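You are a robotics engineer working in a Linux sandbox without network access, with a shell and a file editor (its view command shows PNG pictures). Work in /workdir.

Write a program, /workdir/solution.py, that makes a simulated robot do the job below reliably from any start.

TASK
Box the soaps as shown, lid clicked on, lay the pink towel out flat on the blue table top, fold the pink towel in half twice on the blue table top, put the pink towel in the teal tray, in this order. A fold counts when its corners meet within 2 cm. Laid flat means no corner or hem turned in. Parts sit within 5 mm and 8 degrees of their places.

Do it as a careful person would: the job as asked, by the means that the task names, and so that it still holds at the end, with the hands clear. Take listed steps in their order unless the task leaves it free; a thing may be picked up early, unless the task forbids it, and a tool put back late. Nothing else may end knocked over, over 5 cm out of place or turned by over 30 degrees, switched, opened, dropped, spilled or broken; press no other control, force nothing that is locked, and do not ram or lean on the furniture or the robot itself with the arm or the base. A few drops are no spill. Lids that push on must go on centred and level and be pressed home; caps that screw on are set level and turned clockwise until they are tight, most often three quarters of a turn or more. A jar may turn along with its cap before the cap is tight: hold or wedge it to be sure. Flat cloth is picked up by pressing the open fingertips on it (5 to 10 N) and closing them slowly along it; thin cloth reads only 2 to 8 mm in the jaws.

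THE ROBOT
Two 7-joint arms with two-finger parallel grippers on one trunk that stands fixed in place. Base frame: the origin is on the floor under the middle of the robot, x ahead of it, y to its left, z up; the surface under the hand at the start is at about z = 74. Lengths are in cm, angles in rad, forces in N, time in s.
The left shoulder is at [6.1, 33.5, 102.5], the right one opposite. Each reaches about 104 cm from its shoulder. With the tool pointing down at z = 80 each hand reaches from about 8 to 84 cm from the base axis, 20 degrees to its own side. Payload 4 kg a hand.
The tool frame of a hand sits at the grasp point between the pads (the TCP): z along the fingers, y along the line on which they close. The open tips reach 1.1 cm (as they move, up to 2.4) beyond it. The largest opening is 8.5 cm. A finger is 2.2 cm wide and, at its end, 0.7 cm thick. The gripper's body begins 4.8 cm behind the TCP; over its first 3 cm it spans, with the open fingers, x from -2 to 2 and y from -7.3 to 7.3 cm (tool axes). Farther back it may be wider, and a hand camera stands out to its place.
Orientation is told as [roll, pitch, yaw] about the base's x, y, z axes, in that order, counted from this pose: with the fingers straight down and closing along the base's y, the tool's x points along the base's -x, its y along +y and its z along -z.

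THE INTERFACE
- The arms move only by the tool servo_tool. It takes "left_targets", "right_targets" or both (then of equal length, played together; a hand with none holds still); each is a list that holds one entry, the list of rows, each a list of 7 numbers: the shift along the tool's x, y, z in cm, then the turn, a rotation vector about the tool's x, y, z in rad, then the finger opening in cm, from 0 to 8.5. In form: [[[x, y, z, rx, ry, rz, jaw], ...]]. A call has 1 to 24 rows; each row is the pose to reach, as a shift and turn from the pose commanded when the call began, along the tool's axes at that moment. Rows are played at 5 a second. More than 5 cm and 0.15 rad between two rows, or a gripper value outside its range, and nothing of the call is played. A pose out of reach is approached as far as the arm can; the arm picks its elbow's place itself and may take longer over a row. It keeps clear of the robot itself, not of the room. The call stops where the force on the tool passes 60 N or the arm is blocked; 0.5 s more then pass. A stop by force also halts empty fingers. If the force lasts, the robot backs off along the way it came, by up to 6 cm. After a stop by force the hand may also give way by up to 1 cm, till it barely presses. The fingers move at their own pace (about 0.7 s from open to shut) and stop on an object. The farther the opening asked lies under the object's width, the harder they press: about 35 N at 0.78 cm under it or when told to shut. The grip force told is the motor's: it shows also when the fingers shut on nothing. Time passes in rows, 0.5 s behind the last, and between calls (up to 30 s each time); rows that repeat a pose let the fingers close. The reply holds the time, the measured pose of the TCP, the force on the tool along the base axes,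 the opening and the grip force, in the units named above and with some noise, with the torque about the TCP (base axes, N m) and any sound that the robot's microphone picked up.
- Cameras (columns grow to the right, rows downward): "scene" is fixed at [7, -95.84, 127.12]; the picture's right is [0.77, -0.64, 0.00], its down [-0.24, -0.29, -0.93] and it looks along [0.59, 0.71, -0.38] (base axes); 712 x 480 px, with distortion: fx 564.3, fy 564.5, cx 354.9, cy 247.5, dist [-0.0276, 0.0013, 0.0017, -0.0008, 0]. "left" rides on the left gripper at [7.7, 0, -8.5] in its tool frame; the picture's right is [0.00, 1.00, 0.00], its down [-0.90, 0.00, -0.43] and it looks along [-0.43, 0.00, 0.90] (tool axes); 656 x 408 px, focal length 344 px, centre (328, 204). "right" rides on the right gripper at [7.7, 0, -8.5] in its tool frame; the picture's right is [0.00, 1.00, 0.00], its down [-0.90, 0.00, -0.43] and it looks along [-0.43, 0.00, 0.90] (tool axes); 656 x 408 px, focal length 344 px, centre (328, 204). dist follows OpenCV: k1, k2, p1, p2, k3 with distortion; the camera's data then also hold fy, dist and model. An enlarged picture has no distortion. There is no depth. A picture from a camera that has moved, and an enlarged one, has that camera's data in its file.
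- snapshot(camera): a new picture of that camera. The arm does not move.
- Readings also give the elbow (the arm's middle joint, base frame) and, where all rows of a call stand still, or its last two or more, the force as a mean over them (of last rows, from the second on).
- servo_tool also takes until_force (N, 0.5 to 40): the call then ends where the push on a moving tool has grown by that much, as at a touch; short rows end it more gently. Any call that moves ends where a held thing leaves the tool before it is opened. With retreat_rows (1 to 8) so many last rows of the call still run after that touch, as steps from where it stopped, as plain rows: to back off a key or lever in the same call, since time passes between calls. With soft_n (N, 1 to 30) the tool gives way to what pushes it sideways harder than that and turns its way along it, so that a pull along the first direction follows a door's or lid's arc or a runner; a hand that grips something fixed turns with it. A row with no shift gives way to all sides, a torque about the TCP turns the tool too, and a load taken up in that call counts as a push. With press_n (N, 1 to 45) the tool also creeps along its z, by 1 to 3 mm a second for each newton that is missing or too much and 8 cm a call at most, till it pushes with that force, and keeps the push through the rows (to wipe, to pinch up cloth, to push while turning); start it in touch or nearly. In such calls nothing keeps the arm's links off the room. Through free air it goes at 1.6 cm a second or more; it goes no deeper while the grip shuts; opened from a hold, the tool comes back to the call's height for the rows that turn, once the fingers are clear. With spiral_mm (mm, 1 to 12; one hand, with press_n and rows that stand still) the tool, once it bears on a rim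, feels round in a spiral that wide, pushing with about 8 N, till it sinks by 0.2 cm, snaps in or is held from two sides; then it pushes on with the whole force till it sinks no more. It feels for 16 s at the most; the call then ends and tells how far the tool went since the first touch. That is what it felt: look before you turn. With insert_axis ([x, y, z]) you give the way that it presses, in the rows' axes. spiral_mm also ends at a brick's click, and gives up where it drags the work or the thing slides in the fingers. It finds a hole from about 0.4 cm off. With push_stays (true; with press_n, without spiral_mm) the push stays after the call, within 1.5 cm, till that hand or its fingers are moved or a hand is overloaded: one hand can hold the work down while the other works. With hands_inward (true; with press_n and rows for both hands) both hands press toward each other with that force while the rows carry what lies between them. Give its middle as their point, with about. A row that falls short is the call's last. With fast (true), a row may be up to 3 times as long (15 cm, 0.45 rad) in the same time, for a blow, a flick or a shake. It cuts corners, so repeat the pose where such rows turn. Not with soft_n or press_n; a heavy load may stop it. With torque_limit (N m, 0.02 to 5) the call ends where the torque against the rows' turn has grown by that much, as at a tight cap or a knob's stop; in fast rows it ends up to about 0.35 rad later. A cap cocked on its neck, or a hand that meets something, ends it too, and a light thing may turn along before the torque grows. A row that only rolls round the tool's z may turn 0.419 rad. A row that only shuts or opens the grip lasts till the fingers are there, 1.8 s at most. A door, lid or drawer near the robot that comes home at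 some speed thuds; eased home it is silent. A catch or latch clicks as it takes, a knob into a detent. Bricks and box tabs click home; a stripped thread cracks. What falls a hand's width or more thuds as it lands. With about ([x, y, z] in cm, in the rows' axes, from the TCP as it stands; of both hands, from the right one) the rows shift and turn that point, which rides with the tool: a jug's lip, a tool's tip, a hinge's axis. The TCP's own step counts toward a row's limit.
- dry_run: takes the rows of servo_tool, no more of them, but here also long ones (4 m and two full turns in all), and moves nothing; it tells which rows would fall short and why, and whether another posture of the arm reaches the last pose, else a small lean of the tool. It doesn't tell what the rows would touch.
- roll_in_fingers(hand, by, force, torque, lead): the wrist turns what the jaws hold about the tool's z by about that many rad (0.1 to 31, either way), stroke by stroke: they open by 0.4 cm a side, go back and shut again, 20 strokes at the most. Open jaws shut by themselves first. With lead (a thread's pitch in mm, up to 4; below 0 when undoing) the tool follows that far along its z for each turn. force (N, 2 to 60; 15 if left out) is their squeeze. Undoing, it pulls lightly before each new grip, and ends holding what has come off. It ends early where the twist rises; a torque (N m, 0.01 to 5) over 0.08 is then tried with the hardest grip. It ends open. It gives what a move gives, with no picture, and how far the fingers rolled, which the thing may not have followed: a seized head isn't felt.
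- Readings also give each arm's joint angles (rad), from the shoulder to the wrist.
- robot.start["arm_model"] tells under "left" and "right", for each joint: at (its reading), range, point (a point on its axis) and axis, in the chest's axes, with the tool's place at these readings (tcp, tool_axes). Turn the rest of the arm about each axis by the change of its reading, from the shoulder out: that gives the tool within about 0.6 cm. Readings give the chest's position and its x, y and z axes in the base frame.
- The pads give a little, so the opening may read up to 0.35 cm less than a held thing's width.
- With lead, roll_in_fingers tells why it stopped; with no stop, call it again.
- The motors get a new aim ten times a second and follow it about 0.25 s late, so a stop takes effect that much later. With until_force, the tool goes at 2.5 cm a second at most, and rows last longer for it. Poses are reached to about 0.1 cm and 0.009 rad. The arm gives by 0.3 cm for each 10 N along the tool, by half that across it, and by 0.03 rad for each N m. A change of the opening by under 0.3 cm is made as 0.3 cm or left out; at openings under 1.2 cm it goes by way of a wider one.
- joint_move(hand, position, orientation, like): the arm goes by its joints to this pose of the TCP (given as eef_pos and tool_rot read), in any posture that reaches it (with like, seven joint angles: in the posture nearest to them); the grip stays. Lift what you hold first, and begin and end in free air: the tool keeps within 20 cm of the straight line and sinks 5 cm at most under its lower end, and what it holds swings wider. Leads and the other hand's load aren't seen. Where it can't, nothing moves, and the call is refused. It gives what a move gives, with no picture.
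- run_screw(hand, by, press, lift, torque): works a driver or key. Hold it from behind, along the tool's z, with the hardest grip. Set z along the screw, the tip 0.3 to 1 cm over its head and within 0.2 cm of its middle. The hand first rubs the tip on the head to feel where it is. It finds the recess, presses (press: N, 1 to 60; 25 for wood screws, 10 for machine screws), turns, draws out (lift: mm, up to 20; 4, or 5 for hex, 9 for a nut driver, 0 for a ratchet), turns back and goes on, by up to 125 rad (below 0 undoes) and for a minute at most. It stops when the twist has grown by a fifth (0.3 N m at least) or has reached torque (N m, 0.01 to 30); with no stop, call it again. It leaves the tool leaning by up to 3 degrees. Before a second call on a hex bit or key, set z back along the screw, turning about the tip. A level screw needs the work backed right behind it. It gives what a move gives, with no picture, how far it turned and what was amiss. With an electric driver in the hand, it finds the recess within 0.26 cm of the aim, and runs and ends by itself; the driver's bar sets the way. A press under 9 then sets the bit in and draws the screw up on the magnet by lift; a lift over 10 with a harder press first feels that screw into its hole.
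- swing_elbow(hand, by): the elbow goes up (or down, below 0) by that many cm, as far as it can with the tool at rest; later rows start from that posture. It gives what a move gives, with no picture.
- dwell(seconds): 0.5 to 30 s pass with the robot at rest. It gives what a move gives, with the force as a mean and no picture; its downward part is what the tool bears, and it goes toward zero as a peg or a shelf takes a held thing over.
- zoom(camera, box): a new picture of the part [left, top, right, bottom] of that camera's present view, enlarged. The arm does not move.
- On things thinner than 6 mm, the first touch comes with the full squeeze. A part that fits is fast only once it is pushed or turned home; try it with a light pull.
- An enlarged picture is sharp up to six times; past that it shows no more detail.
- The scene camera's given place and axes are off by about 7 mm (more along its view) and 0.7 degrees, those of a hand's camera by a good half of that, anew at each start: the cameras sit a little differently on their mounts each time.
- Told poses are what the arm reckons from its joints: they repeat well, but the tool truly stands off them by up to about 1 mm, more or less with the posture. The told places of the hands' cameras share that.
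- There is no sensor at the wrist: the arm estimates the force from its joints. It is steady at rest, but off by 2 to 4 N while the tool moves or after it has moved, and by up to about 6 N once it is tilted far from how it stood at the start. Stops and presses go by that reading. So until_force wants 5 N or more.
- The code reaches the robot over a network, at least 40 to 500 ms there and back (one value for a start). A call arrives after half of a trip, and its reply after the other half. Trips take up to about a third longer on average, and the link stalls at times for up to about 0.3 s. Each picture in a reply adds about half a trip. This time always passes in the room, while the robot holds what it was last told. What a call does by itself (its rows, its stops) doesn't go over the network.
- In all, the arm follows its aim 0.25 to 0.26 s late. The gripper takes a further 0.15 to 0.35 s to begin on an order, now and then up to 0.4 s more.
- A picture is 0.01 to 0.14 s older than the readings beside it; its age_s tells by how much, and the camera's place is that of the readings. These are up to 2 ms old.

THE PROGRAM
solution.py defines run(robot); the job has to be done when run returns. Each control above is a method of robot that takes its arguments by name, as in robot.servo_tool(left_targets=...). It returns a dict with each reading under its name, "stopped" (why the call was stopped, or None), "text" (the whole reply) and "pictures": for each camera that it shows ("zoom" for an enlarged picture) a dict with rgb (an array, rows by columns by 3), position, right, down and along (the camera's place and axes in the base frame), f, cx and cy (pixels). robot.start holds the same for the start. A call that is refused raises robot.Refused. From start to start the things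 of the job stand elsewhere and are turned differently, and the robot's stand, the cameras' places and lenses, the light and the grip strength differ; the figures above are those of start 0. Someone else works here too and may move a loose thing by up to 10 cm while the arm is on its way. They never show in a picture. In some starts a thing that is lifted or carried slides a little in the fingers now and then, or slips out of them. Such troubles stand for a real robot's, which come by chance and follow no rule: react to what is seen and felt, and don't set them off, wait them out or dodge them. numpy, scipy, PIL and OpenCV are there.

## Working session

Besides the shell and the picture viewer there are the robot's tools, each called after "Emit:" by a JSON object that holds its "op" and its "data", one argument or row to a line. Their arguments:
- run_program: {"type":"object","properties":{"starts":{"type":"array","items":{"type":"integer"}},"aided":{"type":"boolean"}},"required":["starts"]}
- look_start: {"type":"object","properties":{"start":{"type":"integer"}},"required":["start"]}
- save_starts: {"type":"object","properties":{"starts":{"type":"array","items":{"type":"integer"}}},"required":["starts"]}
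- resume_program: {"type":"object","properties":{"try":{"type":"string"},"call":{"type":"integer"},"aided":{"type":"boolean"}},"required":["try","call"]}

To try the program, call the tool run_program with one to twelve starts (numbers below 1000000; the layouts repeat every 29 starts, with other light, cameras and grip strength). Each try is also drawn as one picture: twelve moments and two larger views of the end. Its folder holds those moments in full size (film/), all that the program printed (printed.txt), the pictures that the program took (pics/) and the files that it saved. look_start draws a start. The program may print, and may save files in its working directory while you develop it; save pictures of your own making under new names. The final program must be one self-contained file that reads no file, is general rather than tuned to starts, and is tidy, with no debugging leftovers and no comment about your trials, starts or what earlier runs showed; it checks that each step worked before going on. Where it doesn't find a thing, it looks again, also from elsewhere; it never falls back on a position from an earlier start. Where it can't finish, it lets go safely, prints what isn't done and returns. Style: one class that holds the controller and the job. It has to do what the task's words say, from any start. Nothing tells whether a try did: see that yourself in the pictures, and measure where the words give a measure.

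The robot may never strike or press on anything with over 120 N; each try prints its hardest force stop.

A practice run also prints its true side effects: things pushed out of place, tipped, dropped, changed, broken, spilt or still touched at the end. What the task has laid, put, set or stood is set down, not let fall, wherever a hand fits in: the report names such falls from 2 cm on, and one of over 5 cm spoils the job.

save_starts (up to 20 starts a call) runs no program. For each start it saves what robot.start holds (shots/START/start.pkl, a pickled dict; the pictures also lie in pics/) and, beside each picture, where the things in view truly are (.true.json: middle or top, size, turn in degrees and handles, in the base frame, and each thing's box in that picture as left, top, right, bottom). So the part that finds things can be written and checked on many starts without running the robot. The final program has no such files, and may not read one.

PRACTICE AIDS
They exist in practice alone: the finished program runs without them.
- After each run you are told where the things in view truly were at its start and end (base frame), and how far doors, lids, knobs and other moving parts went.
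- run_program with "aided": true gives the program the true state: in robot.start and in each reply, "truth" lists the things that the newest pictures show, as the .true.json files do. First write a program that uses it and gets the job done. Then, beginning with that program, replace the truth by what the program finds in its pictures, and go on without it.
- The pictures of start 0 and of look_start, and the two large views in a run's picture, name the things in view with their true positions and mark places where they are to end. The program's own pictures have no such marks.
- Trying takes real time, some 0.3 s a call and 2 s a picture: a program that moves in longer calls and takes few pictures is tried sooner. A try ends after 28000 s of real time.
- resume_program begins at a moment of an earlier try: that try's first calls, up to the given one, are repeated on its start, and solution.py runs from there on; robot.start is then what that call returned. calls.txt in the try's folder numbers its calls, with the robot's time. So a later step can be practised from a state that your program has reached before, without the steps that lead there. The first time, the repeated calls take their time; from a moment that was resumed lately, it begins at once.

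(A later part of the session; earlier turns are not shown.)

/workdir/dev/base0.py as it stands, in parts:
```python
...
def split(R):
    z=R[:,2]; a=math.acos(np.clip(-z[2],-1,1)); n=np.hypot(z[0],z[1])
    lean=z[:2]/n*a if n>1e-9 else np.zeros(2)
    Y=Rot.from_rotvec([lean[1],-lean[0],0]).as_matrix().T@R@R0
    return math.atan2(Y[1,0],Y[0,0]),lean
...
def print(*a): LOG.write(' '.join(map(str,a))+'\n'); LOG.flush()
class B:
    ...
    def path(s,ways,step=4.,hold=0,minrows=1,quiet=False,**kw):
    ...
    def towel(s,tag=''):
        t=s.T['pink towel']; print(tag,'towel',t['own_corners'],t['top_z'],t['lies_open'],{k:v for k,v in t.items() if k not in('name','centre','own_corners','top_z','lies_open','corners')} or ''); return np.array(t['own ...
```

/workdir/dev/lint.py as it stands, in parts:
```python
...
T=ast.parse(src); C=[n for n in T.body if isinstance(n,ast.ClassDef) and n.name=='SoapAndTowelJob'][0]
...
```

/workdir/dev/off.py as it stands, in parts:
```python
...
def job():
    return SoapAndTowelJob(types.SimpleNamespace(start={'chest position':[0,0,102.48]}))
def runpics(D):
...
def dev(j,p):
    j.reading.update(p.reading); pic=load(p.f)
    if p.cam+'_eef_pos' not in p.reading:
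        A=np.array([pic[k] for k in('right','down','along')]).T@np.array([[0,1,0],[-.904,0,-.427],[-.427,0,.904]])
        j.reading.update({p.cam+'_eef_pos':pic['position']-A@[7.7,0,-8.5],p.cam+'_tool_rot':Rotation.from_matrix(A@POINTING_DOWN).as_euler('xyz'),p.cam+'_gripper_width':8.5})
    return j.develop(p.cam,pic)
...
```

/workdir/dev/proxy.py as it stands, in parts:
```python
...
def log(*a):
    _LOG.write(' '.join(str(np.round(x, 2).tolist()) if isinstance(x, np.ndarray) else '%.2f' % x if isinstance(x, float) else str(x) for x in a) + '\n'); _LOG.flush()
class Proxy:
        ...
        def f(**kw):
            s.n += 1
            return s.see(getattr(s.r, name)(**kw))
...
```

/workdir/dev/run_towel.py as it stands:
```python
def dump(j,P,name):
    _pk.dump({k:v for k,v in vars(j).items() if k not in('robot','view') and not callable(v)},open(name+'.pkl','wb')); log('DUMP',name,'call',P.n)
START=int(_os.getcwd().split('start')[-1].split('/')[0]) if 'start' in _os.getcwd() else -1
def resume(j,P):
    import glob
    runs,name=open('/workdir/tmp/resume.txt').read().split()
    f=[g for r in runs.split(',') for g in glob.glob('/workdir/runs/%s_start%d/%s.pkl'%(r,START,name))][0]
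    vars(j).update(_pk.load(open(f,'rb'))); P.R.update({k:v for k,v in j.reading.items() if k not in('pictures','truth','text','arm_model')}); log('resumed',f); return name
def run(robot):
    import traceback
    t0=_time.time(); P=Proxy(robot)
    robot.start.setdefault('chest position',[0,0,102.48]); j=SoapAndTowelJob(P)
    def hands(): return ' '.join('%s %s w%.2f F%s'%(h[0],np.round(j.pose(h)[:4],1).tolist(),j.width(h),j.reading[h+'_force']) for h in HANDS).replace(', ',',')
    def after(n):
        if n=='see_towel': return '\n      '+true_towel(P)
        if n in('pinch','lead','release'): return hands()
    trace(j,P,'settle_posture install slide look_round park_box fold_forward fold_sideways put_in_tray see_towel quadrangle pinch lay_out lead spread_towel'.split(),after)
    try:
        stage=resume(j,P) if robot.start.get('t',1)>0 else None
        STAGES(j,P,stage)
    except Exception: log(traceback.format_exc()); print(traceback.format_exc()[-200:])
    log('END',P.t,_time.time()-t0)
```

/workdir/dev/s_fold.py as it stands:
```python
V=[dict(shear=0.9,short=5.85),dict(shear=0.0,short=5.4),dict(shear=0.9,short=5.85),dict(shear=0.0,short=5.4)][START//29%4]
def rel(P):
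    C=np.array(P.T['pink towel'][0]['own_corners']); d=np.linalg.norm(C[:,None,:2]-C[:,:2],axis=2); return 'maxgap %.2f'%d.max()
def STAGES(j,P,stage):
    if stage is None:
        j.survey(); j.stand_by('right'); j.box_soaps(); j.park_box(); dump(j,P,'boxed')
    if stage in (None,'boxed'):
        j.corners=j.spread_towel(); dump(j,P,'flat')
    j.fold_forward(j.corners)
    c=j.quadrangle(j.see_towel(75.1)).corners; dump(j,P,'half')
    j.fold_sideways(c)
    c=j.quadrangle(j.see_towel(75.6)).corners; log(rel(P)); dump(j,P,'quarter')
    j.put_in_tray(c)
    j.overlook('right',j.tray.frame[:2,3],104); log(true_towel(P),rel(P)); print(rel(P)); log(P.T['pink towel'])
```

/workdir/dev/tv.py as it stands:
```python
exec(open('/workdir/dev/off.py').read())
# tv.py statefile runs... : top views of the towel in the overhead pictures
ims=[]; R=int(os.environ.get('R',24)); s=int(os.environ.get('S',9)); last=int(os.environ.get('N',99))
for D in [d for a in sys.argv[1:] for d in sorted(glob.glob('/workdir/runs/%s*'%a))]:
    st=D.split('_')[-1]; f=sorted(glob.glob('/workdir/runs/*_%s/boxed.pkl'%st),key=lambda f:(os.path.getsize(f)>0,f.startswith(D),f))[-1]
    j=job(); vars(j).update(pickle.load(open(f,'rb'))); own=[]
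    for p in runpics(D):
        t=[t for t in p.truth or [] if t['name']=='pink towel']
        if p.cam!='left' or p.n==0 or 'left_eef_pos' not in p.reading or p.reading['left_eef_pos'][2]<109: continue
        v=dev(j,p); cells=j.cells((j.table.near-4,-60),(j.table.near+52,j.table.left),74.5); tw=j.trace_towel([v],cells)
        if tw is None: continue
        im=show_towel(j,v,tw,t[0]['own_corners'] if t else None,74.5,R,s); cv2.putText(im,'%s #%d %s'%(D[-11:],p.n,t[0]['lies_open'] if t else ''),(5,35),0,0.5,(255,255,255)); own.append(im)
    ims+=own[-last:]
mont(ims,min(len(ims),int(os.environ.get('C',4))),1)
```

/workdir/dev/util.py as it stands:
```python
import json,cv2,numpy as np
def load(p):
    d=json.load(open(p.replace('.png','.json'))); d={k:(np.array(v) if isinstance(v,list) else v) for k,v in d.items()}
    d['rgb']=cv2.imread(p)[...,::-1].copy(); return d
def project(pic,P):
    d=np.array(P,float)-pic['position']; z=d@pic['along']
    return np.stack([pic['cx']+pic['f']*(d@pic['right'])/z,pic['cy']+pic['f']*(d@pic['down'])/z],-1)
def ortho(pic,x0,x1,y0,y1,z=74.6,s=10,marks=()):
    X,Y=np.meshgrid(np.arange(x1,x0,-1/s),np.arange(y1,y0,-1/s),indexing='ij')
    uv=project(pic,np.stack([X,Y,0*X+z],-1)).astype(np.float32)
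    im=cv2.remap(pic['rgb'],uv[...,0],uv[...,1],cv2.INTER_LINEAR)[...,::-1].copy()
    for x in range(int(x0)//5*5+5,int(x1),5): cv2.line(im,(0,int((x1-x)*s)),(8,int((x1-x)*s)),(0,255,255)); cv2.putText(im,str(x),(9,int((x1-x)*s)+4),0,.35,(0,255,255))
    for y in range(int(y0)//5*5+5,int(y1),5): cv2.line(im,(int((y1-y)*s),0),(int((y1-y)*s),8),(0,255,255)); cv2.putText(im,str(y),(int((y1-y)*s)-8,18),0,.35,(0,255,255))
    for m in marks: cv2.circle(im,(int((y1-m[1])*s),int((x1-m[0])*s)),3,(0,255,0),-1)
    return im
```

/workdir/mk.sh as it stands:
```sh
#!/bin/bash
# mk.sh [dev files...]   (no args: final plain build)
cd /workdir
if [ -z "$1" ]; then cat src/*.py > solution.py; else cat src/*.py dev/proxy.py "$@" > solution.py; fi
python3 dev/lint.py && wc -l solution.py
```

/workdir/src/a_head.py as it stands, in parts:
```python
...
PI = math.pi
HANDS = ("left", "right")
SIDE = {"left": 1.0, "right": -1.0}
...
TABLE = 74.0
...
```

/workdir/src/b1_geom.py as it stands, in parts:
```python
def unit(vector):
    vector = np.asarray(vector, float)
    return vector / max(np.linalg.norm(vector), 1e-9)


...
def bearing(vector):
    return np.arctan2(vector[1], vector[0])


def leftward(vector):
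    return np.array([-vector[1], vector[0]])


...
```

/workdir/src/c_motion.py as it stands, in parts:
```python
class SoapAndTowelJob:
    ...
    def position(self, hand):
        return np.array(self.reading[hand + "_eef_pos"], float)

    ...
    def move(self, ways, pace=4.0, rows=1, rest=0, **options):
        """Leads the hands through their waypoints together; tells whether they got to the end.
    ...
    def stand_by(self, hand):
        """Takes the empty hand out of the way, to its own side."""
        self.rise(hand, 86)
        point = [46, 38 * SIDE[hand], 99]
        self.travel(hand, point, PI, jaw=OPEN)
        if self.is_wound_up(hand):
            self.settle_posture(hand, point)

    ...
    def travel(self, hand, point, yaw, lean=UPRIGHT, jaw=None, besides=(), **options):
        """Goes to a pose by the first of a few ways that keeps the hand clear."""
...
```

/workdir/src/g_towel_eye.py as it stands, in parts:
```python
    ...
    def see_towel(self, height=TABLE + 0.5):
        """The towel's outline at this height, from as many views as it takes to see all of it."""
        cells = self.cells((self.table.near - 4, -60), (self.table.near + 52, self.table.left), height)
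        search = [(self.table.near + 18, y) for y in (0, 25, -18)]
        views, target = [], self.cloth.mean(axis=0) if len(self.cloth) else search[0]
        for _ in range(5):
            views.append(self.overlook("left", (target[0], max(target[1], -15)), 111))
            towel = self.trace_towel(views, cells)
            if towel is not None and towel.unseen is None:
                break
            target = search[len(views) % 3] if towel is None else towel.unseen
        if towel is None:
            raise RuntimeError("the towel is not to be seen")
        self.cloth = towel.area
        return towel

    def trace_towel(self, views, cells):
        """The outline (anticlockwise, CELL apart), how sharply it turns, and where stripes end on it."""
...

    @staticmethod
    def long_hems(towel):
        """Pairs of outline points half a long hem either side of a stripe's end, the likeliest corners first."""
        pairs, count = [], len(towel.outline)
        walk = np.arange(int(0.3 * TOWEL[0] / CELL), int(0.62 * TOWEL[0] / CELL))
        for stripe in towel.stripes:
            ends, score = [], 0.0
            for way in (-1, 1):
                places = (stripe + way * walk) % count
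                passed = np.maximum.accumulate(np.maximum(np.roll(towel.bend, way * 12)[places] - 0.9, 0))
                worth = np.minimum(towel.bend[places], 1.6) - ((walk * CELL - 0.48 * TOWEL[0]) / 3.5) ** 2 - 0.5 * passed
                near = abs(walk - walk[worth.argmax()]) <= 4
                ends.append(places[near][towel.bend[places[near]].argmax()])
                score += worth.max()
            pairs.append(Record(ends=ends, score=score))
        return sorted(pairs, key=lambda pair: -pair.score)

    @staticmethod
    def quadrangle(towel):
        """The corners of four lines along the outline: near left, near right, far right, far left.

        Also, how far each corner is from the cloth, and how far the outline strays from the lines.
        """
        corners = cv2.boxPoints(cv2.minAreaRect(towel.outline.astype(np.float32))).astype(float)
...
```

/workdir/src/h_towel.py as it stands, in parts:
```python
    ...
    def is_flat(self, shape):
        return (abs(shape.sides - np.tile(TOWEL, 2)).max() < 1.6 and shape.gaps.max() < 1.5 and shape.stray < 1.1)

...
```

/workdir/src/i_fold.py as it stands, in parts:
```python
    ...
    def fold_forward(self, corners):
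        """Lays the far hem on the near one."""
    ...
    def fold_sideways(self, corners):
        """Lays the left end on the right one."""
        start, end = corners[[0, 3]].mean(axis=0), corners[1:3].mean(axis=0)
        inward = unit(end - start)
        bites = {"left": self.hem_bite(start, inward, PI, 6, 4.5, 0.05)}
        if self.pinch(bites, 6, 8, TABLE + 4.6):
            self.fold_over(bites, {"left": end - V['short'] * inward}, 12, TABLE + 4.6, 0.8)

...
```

```bash
cd /workdir && cut -c1-330 runs/027_start2/log.txt; python3 dev/tv.py 027
```

```text
resumed /workdir/runs/023_start2/boxed.pkl
 #3 270s see_towel  -> towel 
      TRUE [[64.8,7.8,75.7],[63.7,-6.0,74.3],[64.3,-11.9,74.3],[49.7,12.5,75.6]] top 80.2 open 0.33
 #3 270s quadrangle towel -> {corners=[[46.4, 11.8], [48.6, -8.7], [64.0, -13.1], [66.4, 10.8]] tips=[[48.0, 11.1], [50.3, -7.8], [63.7, -12.1], [64.5, 8.9]] gaps=[1.7, 1.9, 1.1, 2.7] stray=2.31 sides=[20.6, 16.0, 24.1, 20.0]} 
 #9 297s pinch  -> True l [49.5,11.1,77.7,4.6] w0.28 F[-2.2,2.8,1.3] r [63.0,-10.7,77.4,2.4] w0.64 F[1.6,1.6,-0.5]
  #10 299s lead  -> True l [49.4,11.1,89.7,4.6] w0.28 F[-3.0,-0.4,0.1] r [63.1,-10.7,89.4,2.4] w0.64 F[1.0,1.5,-0.1]
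  #11 303s lead  -> True l [45.2,15.9,111.0,4.7] w0.28 F[0.1,1.4,-0.6] r [45.3,-10.1,111.0,1.6] w0.40 F[1.1,0.6,-0.1]
  #12 305s lead  -> True l [45.3,16.7,111.1,4.7] w0.28 F[-0.6,1.8,-1.4] r [45.2,-10.7,111.0,1.6] w0.40 F[2.8,0.5,-1.4]
  #13 306s lead  -> True l [45.3,17.3,111.0,4.7] w0.28 F[-0.7,1.5,-2.2] r [45.3,-11.4,111.0,1.6] w0.40 F[2.6,0.6,-1.0]
  #14 308s lead  -> True l [45.2,18.1,111.0,4.7] w0.28 F[-1.4,0.2,-0.8] r [45.2,-12.2,111.0,1.6] w0.40 F[1.7,2.6,-0.9]
  #15 309s lead  -> True l [45.3,18.8,111.0,4.7] w0.28 F[-0.8,1.2,-1.9] r [45.3,-12.8,111.0,1.6] w0.40 F[2.5,0.2,-1.5]
  #16 310s lead  -> True l [45.2,19.4,111.0,4.7] w0.28 F[-0.9,1.7,-0.6] r [45.3,-13.6,111.0,1.6] w0.40 F[1.7,0.3,-0.5]
  #17 312s lead  -> True l [45.3,20.2,110.9,4.7] w0.28 F[-1.7,1.1,-0.6] r [45.2,-14.2,111.0,1.6] w0.40 F[1.6,0.5,0.2]
  #18 313s lead  -> True l [45.2,20.8,111.0,4.7] w0.28 F[-1.2,-1.7,-1.4] r [45.2,-14.8,111.1,1.6] w0.40 F[-0.2,1.0,-0.4]
  #19 315s lead  -> True l [45.2,21.3,111.0,4.7] w0.28 F[-1.0,-4.5,-1.7] r [45.3,-15.5,111.0,1.6] w0.36 F[2.6,6.4,0.3]
  #20 317s lead  -> True l [27.4,21.4,110.0,4.7] w0.28 F[-3.0,-5.5,-1.1] r [27.3,-15.4,110.1,1.6] w0.36 F[0.8,7.4,0.1]
  #22 324s lead  -> True l [58.7,21.1,77.2,3.9] w0.28 F[-3.6,-6.1,-1.0] r [58.7,-15.2,77.2,2.4] w0.36 F[0.8,9.5,1.8]
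 #26 333s lay_out  -> None 
 #33 343s see_towel  -> towel 
      TRUE [[31.3,21.6,74.3],[32.3,-16.0,74.8],[61.5,-13.3,74.5],[59.8,22.3,74.6]] top 75.0 open 0.98
 #33 343s quadrangle towel -> {corners=[[29.8, 21.2], [31.0, -16.3], [60.8, -14.2], [58.9, 21.7]] tips=[[31.0, 20.8], [32.1, -15.8], [60.7, -13.8], [58.9, 22.4]] gaps=[1.2, 1.2, 0.5, 0.6] stray=1.15 sides=[37.6, 30.0, 36.0, 29.1]} 
 #39 364s pinch  -> True l [58.7,20.7,77.9,3.9] w0.36 F[-3.0,-2.4,-0.3] r [59.7,-12.3,77.5,2.6] w0.44 F[1.9,4.2,-0.5]
  #40 366s lead  -> True l [58.8,20.7,89.8,3.9] w0.36 F[-3.4,-2.0,-2.0] r [59.7,-12.3,89.5,2.6] w0.44 F[1.2,3.4,-1.7]
  #41 369s lead  -> True l [45.2,18.2,111.0,4.7] w0.28 F[-3.5,1.2,-0.1] r [45.3,-12.2,111.0,1.6] w0.44 F[3.6,0.7,-1.4]
  #42 370s lead  -> True l [45.3,18.6,111.1,4.7] w0.32 F[-2.8,0.3,-1.2] r [45.3,-12.8,111.0,1.6] w0.44 F[1.1,1.1,-1.2]
  #43 372s lead  -> True l [45.3,19.3,111.0,4.7] w0.32 F[-3.6,0.8,-1.4] r [45.3,-13.4,110.9,1.6] w0.44 F[1.2,1.5,-0.9]
  #44 373s lead  -> True l [45.2,19.9,111.0,4.7] w0.28 F[-2.5,-4.0,-0.1] r [45.1,-14.0,111.0,1.6] w0.44 F[2.0,3.9,-0.8]
  #45 375s lead  -> True l [27.2,19.8,110.0,4.7] w0.28 F[-2.0,-2.9,0.0] r [27.4,-13.9,110.1,1.6] w0.40 F[1.5,4.0,-0.6]
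  #47 382s lead  -> True l [58.8,19.7,77.2,3.9] w0.28 F[-2.4,-3.2,3.6] r [58.7,-13.8,77.2,2.4] w0.44 F[1.0,5.0,-2.4]
 #51 396s lay_out  -> None 
 #56 403s see_towel  -> towel 
      TRUE [[32.7,23.5,74.5],[31.6,-14.1,74.8],[60.5,-14.4,75.5],[60.5,21.5,74.8]] top 75.5 open 0.95
 #56 403s quadrangle towel -> {corners=[[31.4, 23.3], [30.4, -14.1], [59.9, -14.1], [59.5, 22.3]] tips=[[32.7, 23.0], [31.5, -13.9], [60.1, -14.9], [59.6, 21.9]] gaps=[1.3, 1.0, 0.7, 0.4] stray=1.01 sides=[37.5, 29.5, 36.4, 28.1]} 
#56 403s spread_towel  -> [[31.4, 23.3], [30.4, -14.1], [59.9, -14.1], [59.5, 22.3]] 
DUMP flat call 56
 #62 426s pinch  -> True l [55.2,21.0,78.0,4.7] w0.60 F[-2.0,-0.1,1.9] r [55.7,-12.6,77.6,1.6] w0.48 F[1.6,2.9,0.0]
 #63 430s lead  -> True l [35.8,20.7,77.6,4.7] w0.60 F[-2.1,1.0,4.3] r [34.8,-13.5,77.7,1.6] w0.48 F[0.6,2.9,0.1]
#68 442s fold_forward [[31.4, 23.3], [30.4, -14.1], [59.9, -14.1], [59.5, 22.3]] -> None 
#72 449s see_towel 75.10 -> towel 
      TRUE [[31.6,22.9,74.3],[31.8,-14.0,74.3],[29.0,-15.0,74.3],[27.0,21.1,73.8]] top 76.0 open 0.55
#72 449s quadrangle towel -> {corners=[[27.7, 21.6], [28.4, -15.6], [43.7, -14.6], [43.9, 23.0]] tips=[[27.7, 20.8], [28.7, -15.2], [43.6, -14.3], [43.8, 23.0]] gaps=[0.8, 0.4, 0.2, 0.2] stray=0.89 sides=[37.2, 15.3, 37.6, 16.3]} 
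DUMP half call 72
 #77 466s pinch  -> True l [35.9,18.2,78.2,3.1] w0.80 F[-2.0,1.3,0.0] r [46.0,-38.0,98.9,3.1] w8.52 F[1.9,0.3,0.0]
 #78 472s lead  -> True l [36.2,-9.4,78.6,3.1] w0.80 F[-0.1,0.1,4.1] r [46.0,-38.0,98.9,3.1] w8.52 F[1.3,-0.1,0.0]
#82 480s fold_sideways [[27.7, 21.6], [28.4, -15.6], [43.7, -14.6], [43.9, 23.0]] -> None 
#84 483s see_towel 75.60 -> towel 
      TRUE [[31.9,-14.0,76.5],[31.7,-13.9,74.3],[28.8,-14.9,74.2],[27.8,-14.9,74.8]] top 77.9 open 0.28
#84 483s quadrangle towel -> {corners=[[27.6, 4.8], [27.3, -15.4], [43.9, -14.5], [43.9, 4.2]] tips=[[28.4, 3.5], [27.9, -14.8], [43.9, -14.6], [43.5, 3.8]] gaps=[1.5, 0.9, 0.1, 0.5] stray=1.09 sides=[20.2, 16.7, 18.7, 16.3]} 
maxgap 4.20
DUMP quarter call 84
 #90 505s pinch  -> True l [45.7,38.1,99.1,3.1] w8.52 F[-1.4,1.6,-0.1] r [35.6,-12.3,78.2,3.1] w1.00 F[1.2,1.1,0.3]
 #91 508s lead  -> True l [45.7,38.1,99.1,3.1] w8.52 F[-1.3,1.4,0.0] r [35.7,-5.3,99.2,3.1] w0.96 F[0.9,1.9,-2.4]
 #92 512s lead  -> True l [45.7,38.1,99.1,3.1] w8.52 F[-1.4,0.5,-0.5] r [43.1,-34.5,99.2,4.4] w0.96 F[1.2,0.9,-2.3]
 #94 517s lead  -> True l [45.7,38.1,99.1,3.1] w8.52 F[-1.5,0.6,-0.4] r [57.5,-38.4,79.4,4.4] w0.96 F[1.1,0.0,-0.6]
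#96 521s put_in_tray [[27.6, 4.8], [27.3, -15.4], [43.9, -14.5], [43.9, 4.2]] -> None 
TRUE [[59.7,-43.6,76.7],[60.9,-42.2,74.7],[61.4,-46.2,74.7],[59.6,-47.3,74.9]] top 79.0 open 0.29 maxgap 5.26
[{'name': 'pink towel', 'centre': [53.6, -36.5, 75.7], 'corners': [[63.8, -32.6, 75.6], [46.5, -26.8, 75.7], [43.3, -42.0, 74.7], [59.6, -47.3, 74.9]], 'top_z': 79.0, 'own_corners': [[59.7, -43.6, 76.7], [60.9, -42.2, 74.7], [61.4, -46.2, 74.7], [59.6, -47.3, 74.9]], 'lies_open': 0.29}]
END 525.00 559.49
```

View /workdir/tmp/m.png

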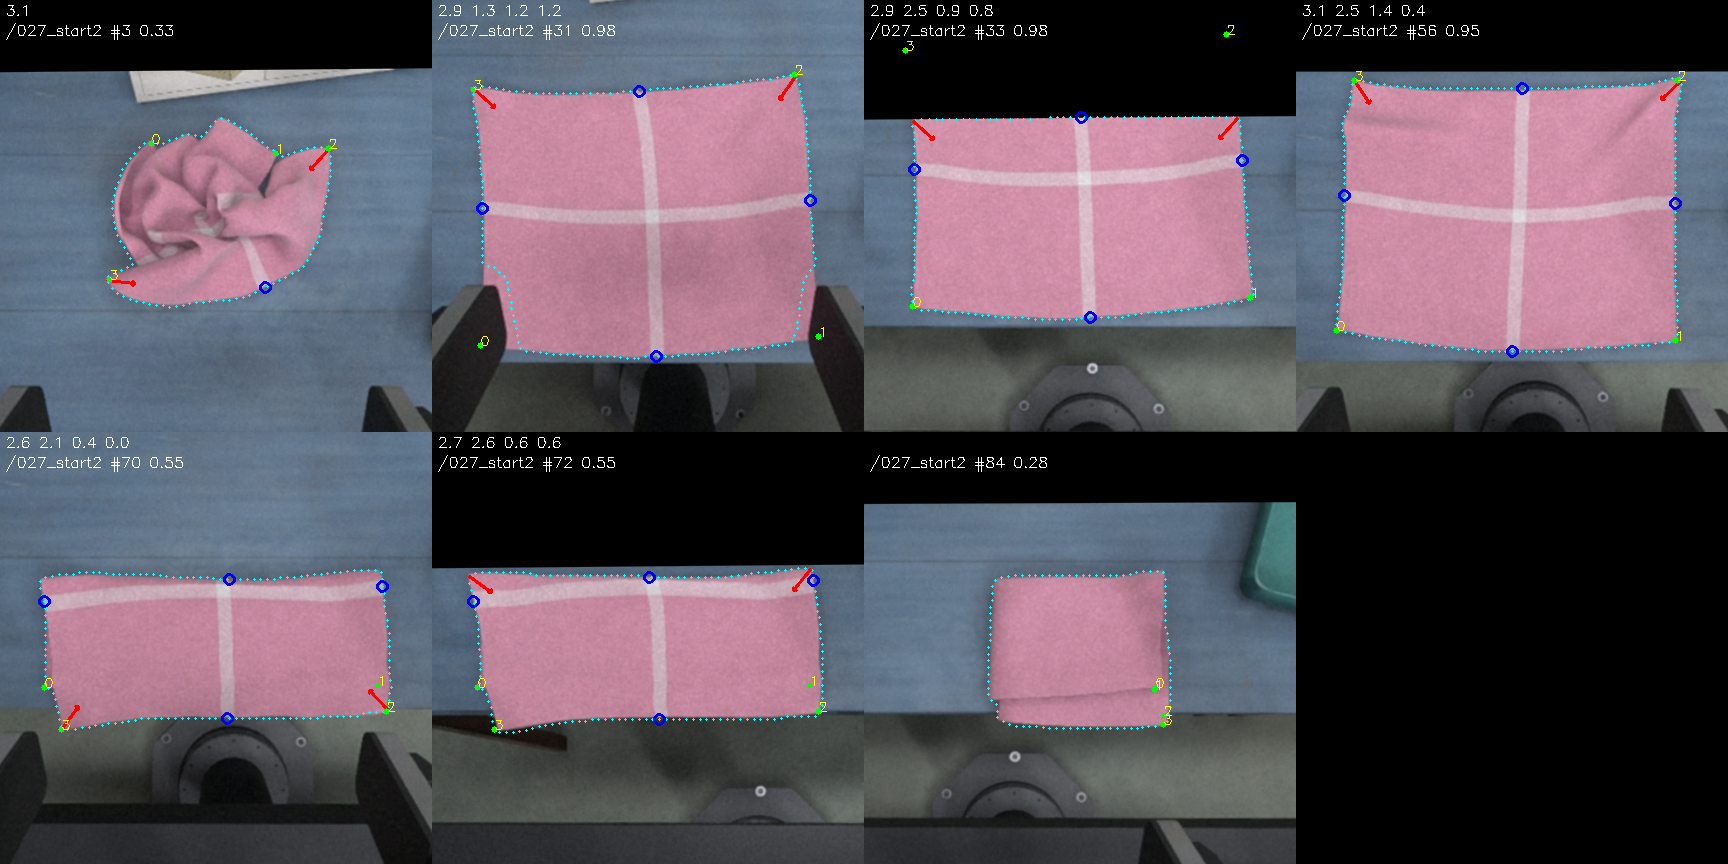

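```bash
cd /workdir && wc -l runs/027_start2/calls.txt; sed -n '1,3p;133,137p;165,169p;188,192p' runs/027_start2/calls.txt | cut -c1-150; ls runs/027_start2; nproc
```

```text
232 runs/027_start2/calls.txt
1 8.2 s joint_move
2 16.8 s joint_move
3 18.5 s servo_tool
133 264.8 s servo_tool
134 265.2 s snapshot
135 266.5 s servo_tool
136 269.6 s servo_tool
137 269.9 s snapshot
165 340.7 s snapshot
166 343.1 s servo_tool
167 343.4 s snapshot
168 347.0 s servo_tool
169 349.6 s servo_tool
188 400.2 s servo_tool
189 403.4 s servo_tool
190 403.8 s snapshot
191 408.4 s servo_tool
192 412.6 s servo_tool
calls.txt
film
film.png
flat.pkl
half.pkl
log.txt
pics
printed.txt
quarter.pkl
shots.pkl
solution.py
2
```

```bash
cd /workdir && python3 - <<'E'
s=open('src/g_towel_eye.py').read()
i=s.index("    @staticmethod\n    def quadrangle")
s=s[:i]+'''    @staticmethod
    def quadrangle(towel):
        """The outline as four sides between its corners: near left, near right, far right, far left.

        Each corner lies where the last stretches of its two hems meet; gaps tell how much cloth is missing there.
        """
        outline, count = towel.outline, len(towel.outline)
        box = cv2.boxPoints(cv2.minAreaRect(outline.astype(np.float32))).astype(float)
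        box = box[np.argsort((bearing((box - box.mean(axis=0)).T) - PI / 2) % (2 * PI))]
        tips = [int(np.argmax(outline @ (unit(box[k] - box[k - 1]) + unit(box[k] - box[k - 3])))) for k in range(4)]
        corners, stray = [], 0.0
        for tip, following in zip(tips, tips[1:] + tips[:1]):
            hems = [outline[(tip + way * np.arange(4, 22)) % count] for way in (-1, 1)]
            normals = np.array([np.linalg.svd(hem - hem.mean(axis=0))[2][1] for hem in hems])
            offsets = [normal @ hem.mean(axis=0) for normal, hem in zip(normals, hems)]
            corner = np.linalg.lstsq(normals, offsets, rcond=None)[0]
            corners.append(corner if np.linalg.norm(corner - outline[tip]) < 1.5 else outline[tip])
            side = np.roll(outline, -tip, axis=0)[:(following - tip) % count + 1] - outline[tip]
            stray = max(stray, abs(side @ leftward(unit(side[-1]))).max())
        corners = np.array(corners)
        return Record(corners=corners, gaps=np.linalg.norm(corners - outline[tips], axis=1), stray=stray,
                      bends=towel.bend[tips], sides=np.linalg.norm(np.roll(corners, -1, axis=0) - corners, axis=1))
'''
open('src/g_towel_eye.py','w').write(s)
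open('dev/qc.py','w').write('''exec(open('/workdir/dev/off.py').read())
for D in [d for a in sys.argv[1:] for d in sorted(glob.glob('/workdir/runs/%s*'%a))]:
    st=D.split('_')[-1]; f=sorted(glob.glob('/workdir/runs/*_%s/boxed.pkl'%st),key=lambda f:(os.path.getsize(f)>0,f.startswith(D),f))[-1]
    j=job(); vars(j).update(pickle.load(open(f,'rb'))); G={}
    for p in runpics(D):
        t=[t for t in p.truth or [] if t['name']=='pink towel']
        if not t or p.cam!='left' or p.n==0 or 'left_eef_pos' not in p.reading or p.reading['left_eef_pos'][2]<109 or t[0]['lies_open']<0.7: continue
        G.setdefault(str(t[0]['own_corners']),[t[0],[]])[1].append(dev(j,p))
    for t,vs in G.values():
        cells=j.cells((j.table.near-4,-60),(j.table.near+52,j.table.left),74.5); tw=j.trace_towel(vs,cells); q=j.quadrangle(tw)
        C=np.array(t['own_corners'])[:,:2]; k=np.linalg.norm(q.corners[:,None]-C,axis=2).argmin(1); C=C[k]
        r=lambda a:str(np.round(a,1).tolist()).replace(' ','')
        print(D[-11:],t['lies_open'],t['top_z'],len(vs),tw.unseen is None,'err',r(q.corners-C),'sides',r(q.sides),'true',r(np.linalg.norm(np.roll(C,-1,0)-C,axis=1)),'gap',r(q.gaps),'bend',r(q.bends),r(q.stray))
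''')
E
python3 dev/qc.py 024 025 026 027
```

```text
/025_start1 0.73 77.2 1 True err [[-0.1,0.1],[-0.3,-0.2],[0.8,-0.3],[1.7,2.5]] sides [37.9,28.4,38.4,17.2] true [37.6,27.3,35.6,16.1] gap [0.4,0.4,0.0,1.0] bend [1.4,1.3,1.6,1.4] 2.1
/025_start1 0.77 77.2 1 True err [[-0.1,0.1],[0.0,-0.2],[0.2,-0.6],[1.2,1.0]] sides [37.3,29.5,38.0,17.2] true [37.1,29.3,36.4,16.3] gap [0.2,0.1,0.7,0.7] bend [1.6,1.5,1.3,1.3] 1.3
026_start35 1.0 75.1 2 True err [[-0.4,0.2],[-0.1,-0.3],[0.2,0.1],[0.4,0.2]] sides [37.9,29.1,37.0,30.0] true [37.4,28.8,36.8,29.2] gap [0.5,0.4,0.3,0.4] bend [1.3,1.3,1.4,1.3] 1.5
026_start35 0.96 76.3 1 True err [[-0.5,0.9],[0.0,-0.2],[0.1,0.0],[0.3,0.3]] sides [36.6,29.7,38.0,29.1] true [35.5,29.6,37.8,28.3] gap [0.4,0.3,0.3,0.4] bend [2.1,1.5,1.3,1.3] 1.3
/026_start6 0.98 75.4 2 True err [[0.1,0.3],[-0.2,-0.1],[0.2,-0.1],[0.5,0.1]] sides [38.0,28.3,36.6,29.3] true [37.6,27.8,36.4,28.9] gap [0.4,0.2,0.3,0.4] bend [1.3,1.4,1.3,1.3] 1.6
/026_start6 0.98 75.3 1 True err [[0.2,0.1],[-0.3,-0.2],[0.3,-0.3],[0.7,0.2]] sides [37.4,29.4,37.3,29.2] true [37.1,28.8,36.8,28.8] gap [0.2,0.3,0.4,0.5] bend [1.6,1.4,1.2,1.2] 0.9
026_start64 0.87 78.8 2 True err [[0.0,0.0],[0.2,-3.6],[1.3,-1.8],[0.6,0.1]] sides [34.1,28.8,33.9,28.9] true [30.4,27.6,31.9,28.4] gap [0.1,0.4,0.7,0.6] bend [1.5,1.3,1.9,1.3] 2.1
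026_start64 0.86 78.5 1 True err [[-0.0,0.0],[-0.3,-4.1],[1.0,-1.5],[0.1,0.7]] sides [34.2,29.3,33.6,29.0] true [30.1,28.3,31.5,28.9] gap [0.3,0.2,0.7,0.6] bend [1.4,1.5,2.5,1.3] 1.6
026_start93 0.85 76.4 2 True err [[-0.2,-0.0],[-0.1,-0.2],[1.1,0.6],[3.5,1.3]] sides [37.7,25.0,37.3,25.8] true [37.5,23.7,36.9,22.0] gap [0.3,0.3,1.0,0.9] bend [1.4,1.3,2.4,1.4] 2.2
026_start93 0.82 77.2 1 True err [[-0.2,0.3],[-0.1,-0.5],[2.2,-0.2],[3.4,1.1]] sides [37.3,26.7,38.2,25.0] true [36.5,24.4,37.1,21.4] gap [0.4,0.5,0.7,0.5] bend [2.0,1.5,2.2,1.4] 1.3
/027_start2 0.98 75.0 2 True err [[-0.2,0.1],[-0.2,-0.3],[-0.1,-0.3],[0.5,0.3]] sides [38.1,29.4,36.2,29.3] true [37.6,29.3,35.6,28.5] gap [0.4,0.3,0.3,0.6] bend [1.3,1.4,1.3,1.6] 2.0
/027_start2 0.95 75.5 1 True err [[-0.0,0.1],[-0.1,-0.3],[0.3,-0.6],[0.0,-0.1]] sides [38.0,29.4,36.3,27.9] true [37.6,28.9,35.9,27.9] gap [0.2,0.2,0.4,0.4] bend [1.4,1.4,1.8,1.5] 2.0
```

```bash
cd /workdir && python3 - <<'E'
s=open('src/h_towel.py').read()
s=s.replace("shape.gaps.max() < 1.5 and shape.stray < 1.1","shape.gaps.max() < 0.9 and shape.stray < 2.5")
s+='''
    def smooth_out(self, corners):
        """Draws the far corners outward under the shut fingertips, which pulls ridges flat."""
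        strokes = {}
        for hand, k in zip(HANDS, (3, 2)):
            outward = unit(unit(corners[k] - corners[k - 1]) + unit(corners[k] - corners[k - 3]))
            point = corners[k] - 1.8 * outward
            self.travel(hand, [*point, 86], -SIDE[hand] * PI / 2, jaw=0)
            strokes[hand] = [dict(by=[*V['tug'] * outward, 0])]
        self.move({hand: [dict(at=[*self.position(hand)[:2], TABLE + 3.6])] for hand in HANDS}, pace=2)
        self.move({hand: [{}] for hand in HANDS}, rows=8, press_n=V['tugf'])
        self.move(strokes, pace=0.4, press_n=V['tugf'])
        self.move({hand: [dict(by=[0, 0, 6])] for hand in HANDS}, pace=2)
        self.stand_by("right")
'''
open('src/h_towel.py','w').write(s)
s=open('src/g_towel_eye.py').read()
s=s.replace("max(target[1], -15)), 111))","max(target[1], -15)), 115))")
open('src/g_towel_eye.py','w').write(s)
s=open('dev/run_towel.py').read()
s=s.replace("def resume","RUN=int(_os.path.basename(_os.getcwd())[:3]) if _os.path.basename(_os.getcwd())[:3].isdigit() else -1\ndef rel(P):\n    C=np.array(P.T['pink towel'][0]['own_corners']); d=np.linalg.norm(C[:,None,:2]-C[:,:2],axis=2); return 'maxgap %.2f rel %s'%(d.max(),str(np.round(C[:,:2]-C[C[:,2].argmin(),:2],1).tolist()).replace(' ',''))\ndef resume",1)
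s=s.replace("log('resumed',f)","log('resumed',f,_os.getcwd(),_time.strftime('%T'))").replace("log('END',","log('END',_time.strftime('%T'),").replace(" pinch lay_out lead "," pinch smooth_out lay_out ")
open('dev/run_towel.py','w').write(s)
open('dev/s_fold.py','w').write('''VS=[dict(shear=0.9,short=5.85,tug=0),dict(shear=0.9,short=5.85,tug=2.5,tugf=4),dict(shear=0.0,short=5.4,tug=3,tugf=4)]
V=VS[(RUN-28)%3]
def STAGES(j,P,stage):
    log(V); j.reading.update(j.robot.start); j.jaw=dict(left=8.5,right=8.5); j.cloth=np.array([[45.,3.]])
    c=j.quadrangle(j.see_towel()).corners
    if V['tug']:
        j.smooth_out(c); c=j.quadrangle(j.see_towel()).corners
    j.fold_forward(c)
    c=j.quadrangle(j.see_towel(75.1)).corners; dump(j,P,'half')
    j.fold_sideways(c)
    c=j.quadrangle(j.see_towel(75.6)).corners; log(rel(P)); dump(j,P,'quarter')
''')
E
echo "027 flat" > tmp/resume.txt; ./mk.sh dev/run_towel.py dev/s_fold.py
```

```text
1359 solution.py
```

Emit:
{"op": "resume_program", "data": {
  "try": "027_start2",
  "call": 166,
  "aided": true
}}

```text
start 2: the program ran to its end; ended at 421 s after 28 calls; force stops 0; side effects: none; picture: runs/028_start2/film.png
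truly, at the start (base frame, cm): soap dish middle [45.6, 23.1, 75.1], turned 164.0 degrees; drain grid middle [48.5, 53.4, 75.4], turned 160.0 degrees; green soap middle [42.5, 37.0, 75.2], turned 148.0 degrees; green soap middle [72.8, 21.1, 75.2], turned -159.0 degrees; soap dish lid middle [64.9, 33.4, 75.4], turned 123.0 degrees; pink towel middle [56.8, 1.5, 76.0], its own corners [[64.8, 7.8, 75.7], [63.7, -6.0, 74.3], [64.3, -11.9, 74.3], [49.7, 12.5, 75.6]], 33% lying open; blue table top top [64.2, 2.0, 74.0], turned -90.0 degrees; towel tray top [51.9, -36.7, 74.4], turned -105.0 degrees; leaflet middle [81.7, -10.1, 87.3], turned -83.0 degrees; teal tray middle [51.9, -36.7, 75.7], turned -105.0 degrees
truly, at the end (base frame, cm): soap dish middle [46.3, 34.7, 75.1], turned 180.0 degrees; soap dish lid middle [46.3, 34.7, 76.6], turned 180.0 degrees; pink towel middle [38.2, -6.9, 75.1], its own corners [[33.0, -15.7, 76.7], [32.3, -15.7, 74.3], [32.2, -16.7, 74.8], [32.4, -17.2, 75.5]], 27% lying open; towel tray top [51.9, -36.7, 74.4], turned -105.0 degrees; teal tray middle [51.9, -36.7, 75.7], turned -105.0 degrees
```

Emit:
{"op": "resume_program", "data": {
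  "try": "027_start2",
  "call": 166,
  "aided": true
}}

```text
start 2: the program ran to its end; ended at 451 s after 41 calls; force stops 0; side effects: none; picture: runs/029_start2/film.png
truly, at the start (base frame, cm): soap dish middle [45.6, 23.1, 75.1], turned 164.0 degrees; drain grid middle [48.5, 53.4, 75.4], turned 160.0 degrees; green soap middle [42.5, 37.0, 75.2], turned 148.0 degrees; green soap middle [72.8, 21.1, 75.2], turned -159.0 degrees; soap dish lid middle [64.9, 33.4, 75.4], turned 123.0 degrees; pink towel middle [56.8, 1.5, 76.0], its own corners [[64.8, 7.8, 75.7], [63.7, -6.0, 74.3], [64.3, -11.9, 74.3], [49.7, 12.5, 75.6]], 33% lying open; blue table top top [64.2, 2.0, 74.0], turned -90.0 degrees; towel tray top [51.9, -36.7, 74.4], turned -105.0 degrees; leaflet middle [81.7, -10.1, 87.3], turned -83.0 degrees; teal tray middle [51.9, -36.7, 75.7], turned -105.0 degrees
truly, at the end (base frame, cm): soap dish middle [46.3, 34.7, 75.1], turned 180.0 degrees; soap dish lid middle [46.3, 34.7, 76.6], turned 180.0 degrees; pink towel middle [40.0, -6.4, 75.1], its own corners [[34.1, -14.9, 76.7], [33.7, -15.2, 74.3], [33.3, -15.5, 74.8], [33.8, -16.3, 75.1]], 27% lying open; towel tray top [51.9, -36.7, 74.4], turned -105.0 degrees; teal tray middle [51.9, -36.7, 75.7], turned -105.0 degrees
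```

Emit:
{"op": "resume_program", "data": {
  "try": "027_start2",
  "call": 189,
  "aided": true
}}

```text
start 2: the program ran to its end; ended at 513 s after 41 calls; force stops 0; side effects: none; picture: runs/030_start2/film.png
truly, at the start (base frame, cm): soap dish middle [45.6, 23.1, 75.1], turned 164.0 degrees; drain grid middle [48.5, 53.4, 75.4], turned 160.0 degrees; green soap middle [42.5, 37.0, 75.2], turned 148.0 degrees; green soap middle [72.8, 21.1, 75.2], turned -159.0 degrees; soap dish lid middle [64.9, 33.4, 75.4], turned 123.0 degrees; pink towel middle [56.8, 1.5, 76.0], its own corners [[64.8, 7.8, 75.7], [63.7, -6.0, 74.3], [64.3, -11.9, 74.3], [49.7, 12.5, 75.6]], 33% lying open; blue table top top [64.2, 2.0, 74.0], turned -90.0 degrees; towel tray top [51.9, -36.7, 74.4], turned -105.0 degrees; leaflet middle [81.7, -10.1, 87.3], turned -83.0 degrees; teal tray middle [51.9, -36.7, 75.7], turned -105.0 degrees
truly, at the end (base frame, cm): soap dish middle [46.3, 34.7, 75.1], turned 180.0 degrees; soap dish lid middle [46.3, 34.7, 76.6], turned 180.0 degrees; pink towel middle [39.8, -5.3, 75.3], its own corners [[34.9, -12.8, 76.9], [33.5, -14.5, 74.5], [32.7, -13.9, 74.7], [33.7, -15.8, 76.0]], 26% lying open; towel tray top [51.9, -36.7, 74.4], turned -105.0 degrees; teal tray middle [51.9, -36.7, 75.7], turned -105.0 degrees
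```

```bash
cd /workdir; for r in 028 029 030; do cut -c1-260 runs/${r}_start2/log.txt | grep -v "see_towel\|fold_\|smooth_\|DUMP"; done; python3 dev/tv.py 028 029 030
```

```text
resumed /workdir/runs/027_start2/flat.pkl /workdir/runs/028_start2 19:51:59
{'shear': 0.9, 'short': 5.85, 'tug': 0}
      TRUE [[31.3,21.6,74.3],[32.3,-16.0,74.8],[61.5,-13.3,74.5],[59.8,22.3,74.6]] top 75.0 open 0.98
#2 345s quadrangle towel -> {corners=[[31.1, 21.7], [32.1, -16.4], [61.5, -13.6], [60.5, 22.7]] gaps=[0.4, 0.4, 0.2, 0.8] stray=1.92 bends=[1.3, 1.4, 1.4, 1.5] sides=[38.1, 29.5, 36.3, 29.4]} 
 #8 367s pinch  -> True l [56.3,21.0,77.6,4.8] w0.48 F[-1.2,0.8,-1.6] r [57.1,-12.5,77.6,1.7] w0.40 F[0.6,-0.1,-0.4]
      TRUE [[29.9,21.1,74.3],[32.4,-16.0,74.4],[32.3,-17.0,74.9],[28.8,19.6,76.1]] top 76.3 open 0.52
#16 388s quadrangle towel -> {corners=[[28.3, 20.4], [32.1, -17.3], [46.6, -15.5], [43.4, 22.1]] gaps=[0.7, 0.4, 0.4, 0.5] stray=0.81 bends=[1.1, 1.4, 1.3, 1.3] sides=[37.8, 14.6, 37.8, 15.1]} 
 #21 404s pinch  -> True l [36.2,17.2,78.2,3.2] w0.76 F[-1.4,0.8,0.5] r [46.1,-38.0,99.0,3.1] w8.52 F[1.2,1.4,0.3]
      TRUE [[33.0,-15.7,76.7],[32.3,-15.7,74.3],[32.2,-16.7,74.8],[32.4,-17.2,75.5]] top 77.4 open 0.27
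#28 420s quadrangle towel -> {corners=[[30.0, 3.0], [32.0, -17.7], [46.9, -15.1], [44.8, 3.4]] gaps=[0.6, 0.6, 0.3, 0.4] stray=0.70 bends=[1.3, 1.2, 1.5, 1.3] sides=[20.9, 15.2, 18.6, 14.8]} 
maxgap 1.62 rel [[0.7,0.0],[0.0,0.0],[-0.1,-1.0],[0.1,-1.5]]
END 19:54:14 420.20 135.92
resumed /workdir/runs/027_start2/flat.pkl /workdir/runs/029_start2 19:54:50
{'shear': 0.9, 'short': 5.85, 'tug': 2.5, 'tugf': 4}
      TRUE [[31.3,21.6,74.3],[32.3,-16.0,74.8],[61.5,-13.3,74.5],[59.8,22.3,74.6]] top 75.0 open 0.98
#2 345s quadrangle towel -> {corners=[[31.1, 21.7], [32.1, -16.3], [61.5, -13.6], [60.4, 22.8]] gaps=[0.4, 0.3, 0.2, 0.6] stray=1.91 bends=[1.3, 1.4, 1.4, 1.6] sides=[38.1, 29.5, 36.3, 29.3]} 
      TRUE [[32.0,21.3,74.3],[33.5,-15.5,74.9],[63.0,-14.7,74.4],[61.6,22.8,74.3]] top 74.9 open 1.0
#15 375s quadrangle towel -> {corners=[[31.5, 21.2], [33.3, -15.9], [63.0, -15.1], [61.6, 23.0]] gaps=[0.3, 0.3, 0.4, 0.4] stray=0.90 bends=[1.4, 1.4, 1.4, 1.4] sides=[37.1, 29.7, 38.1, 30.2]} 
 #21 397s pinch  -> True l [57.4,21.2,77.7,4.8] w0.44 F[-2.1,-0.6,-0.4] r [58.6,-13.7,77.6,1.6] w0.44 F[0.8,0.4,-1.4]
      TRUE [[33.0,21.9,74.3],[33.9,-15.8,74.5],[33.5,-16.2,75.1],[32.1,20.3,75.7]] top 76.3 open 0.52
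#29 417s quadrangle towel -> {corners=[[32.2, 21.9], [33.5, -16.4], [48.3, -15.4], [46.7, 22.0]] gaps=[1.1, 0.3, 0.4, 0.4] stray=1.34 bends=[0.8, 1.4, 1.3, 1.3] sides=[38.3, 14.8, 37.4, 14.5]} 
 #34 434s pinch  -> True l [39.6,18.0,78.1,3.2] w0.76 F[-4.1,2.0,-1.2] r [45.9,-38.0,99.0,3.1] w8.52 F[1.5,2.4,-1.5]
      TRUE [[34.1,-14.9,76.7],[33.7,-15.2,74.3],[33.3,-15.5,74.8],[33.8,-16.3,75.1]] top 77.3 open 0.27
#41 450s quadrangle towel -> {corners=[[32.2, 3.6], [33.3, -16.6], [48.5, -14.8], [47.1, 3.6]] gaps=[0.4, 0.5, 0.4, 0.4] stray=0.77 bends=[1.4, 1.3, 1.4, 1.3] sides=[20.2, 15.4, 18.5, 14.9]} 
maxgap 1.43 rel [[0.4,0.3],[0.0,0.0],[-0.4,-0.3],[0.1,-1.1]]
END 19:58:06 450.40 196.12
resumed /workdir/runs/027_start2/flat.pkl /workdir/runs/030_start2 20:00:44
{'shear': 0.0, 'short': 5.4, 'tug': 3, 'tugf': 4}
      TRUE [[32.7,23.5,74.5],[31.6,-14.1,74.8],[60.5,-14.4,75.5],[60.5,21.5,74.8]] top 75.5 open 0.95
#2 405s quadrangle towel -> {corners=[[32.7, 23.5], [31.5, -14.4], [61.1, -15.0], [60.7, 21.5]] gaps=[0.2, 0.4, 0.4, 0.3] stray=1.80 bends=[1.4, 1.3, 1.8, 1.4] sides=[38.0, 29.6, 36.5, 28.0]} 
      TRUE [[32.6,22.6,74.5],[32.7,-14.2,74.9],[62.1,-15.3,74.5],[62.3,22.2,74.5]] top 74.9 open 1.0
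#15 436s quadrangle towel -> {corners=[[32.5, 22.6], [32.5, -14.4], [62.1, -15.5], [62.5, 22.4]] gaps=[0.2, 0.2, 0.3, 0.4] stray=1.10 bends=[1.4, 1.4, 1.5, 1.4] sides=[37.0, 29.6, 37.9, 30.0]} 
 #21 459s pinch  -> True l [58.2,20.9,77.7,4.7] w0.28 F[-2.7,0.1,1.2] r [57.9,-13.9,77.6,1.5] w0.44 F[1.8,1.9,-0.5]
      TRUE [[33.2,22.9,74.3],[33.6,-14.7,74.6],[32.8,-14.1,74.9],[32.7,22.5,75.2]] top 75.5 open 0.5
#29 480s quadrangle towel -> {corners=[[32.8, 22.8], [32.8, -14.9], [47.7, -15.1], [47.7, 22.6]] gaps=[0.4, 0.7, 0.6, 0.5] stray=1.03 bends=[1.3, 1.2, 1.4, 1.4] sides=[37.7, 14.9, 37.8, 14.9]} 
 #34 495s pinch  -> True l [40.1,18.8,78.0,3.1] w1.24 F[-1.9,1.2,1.7] r [45.9,-38.0,99.1,3.1] w8.52 F[1.6,0.2,-0.7]
      TRUE [[34.9,-12.8,76.9],[33.5,-14.5,74.5],[32.7,-13.9,74.7],[33.7,-15.8,76.0]] top 78.3 open 0.26
#41 512s quadrangle towel -> {corners=[[32.1, 4.4], [33.7, -16.2], [48.1, -14.4], [46.9, 4.3]] gaps=[0.3, 0.3, 1.0, 0.5] stray=1.37 bends=[1.3, 1.2, 0.9, 1.2] sides=[20.6, 14.5, 18.7, 14.7]} 
maxgap 3.23 rel [[1.4,1.7],[0.0,0.0],[-0.8,0.6],[0.2,-1.3]]
END 20:03:44 512.20 180.11
```

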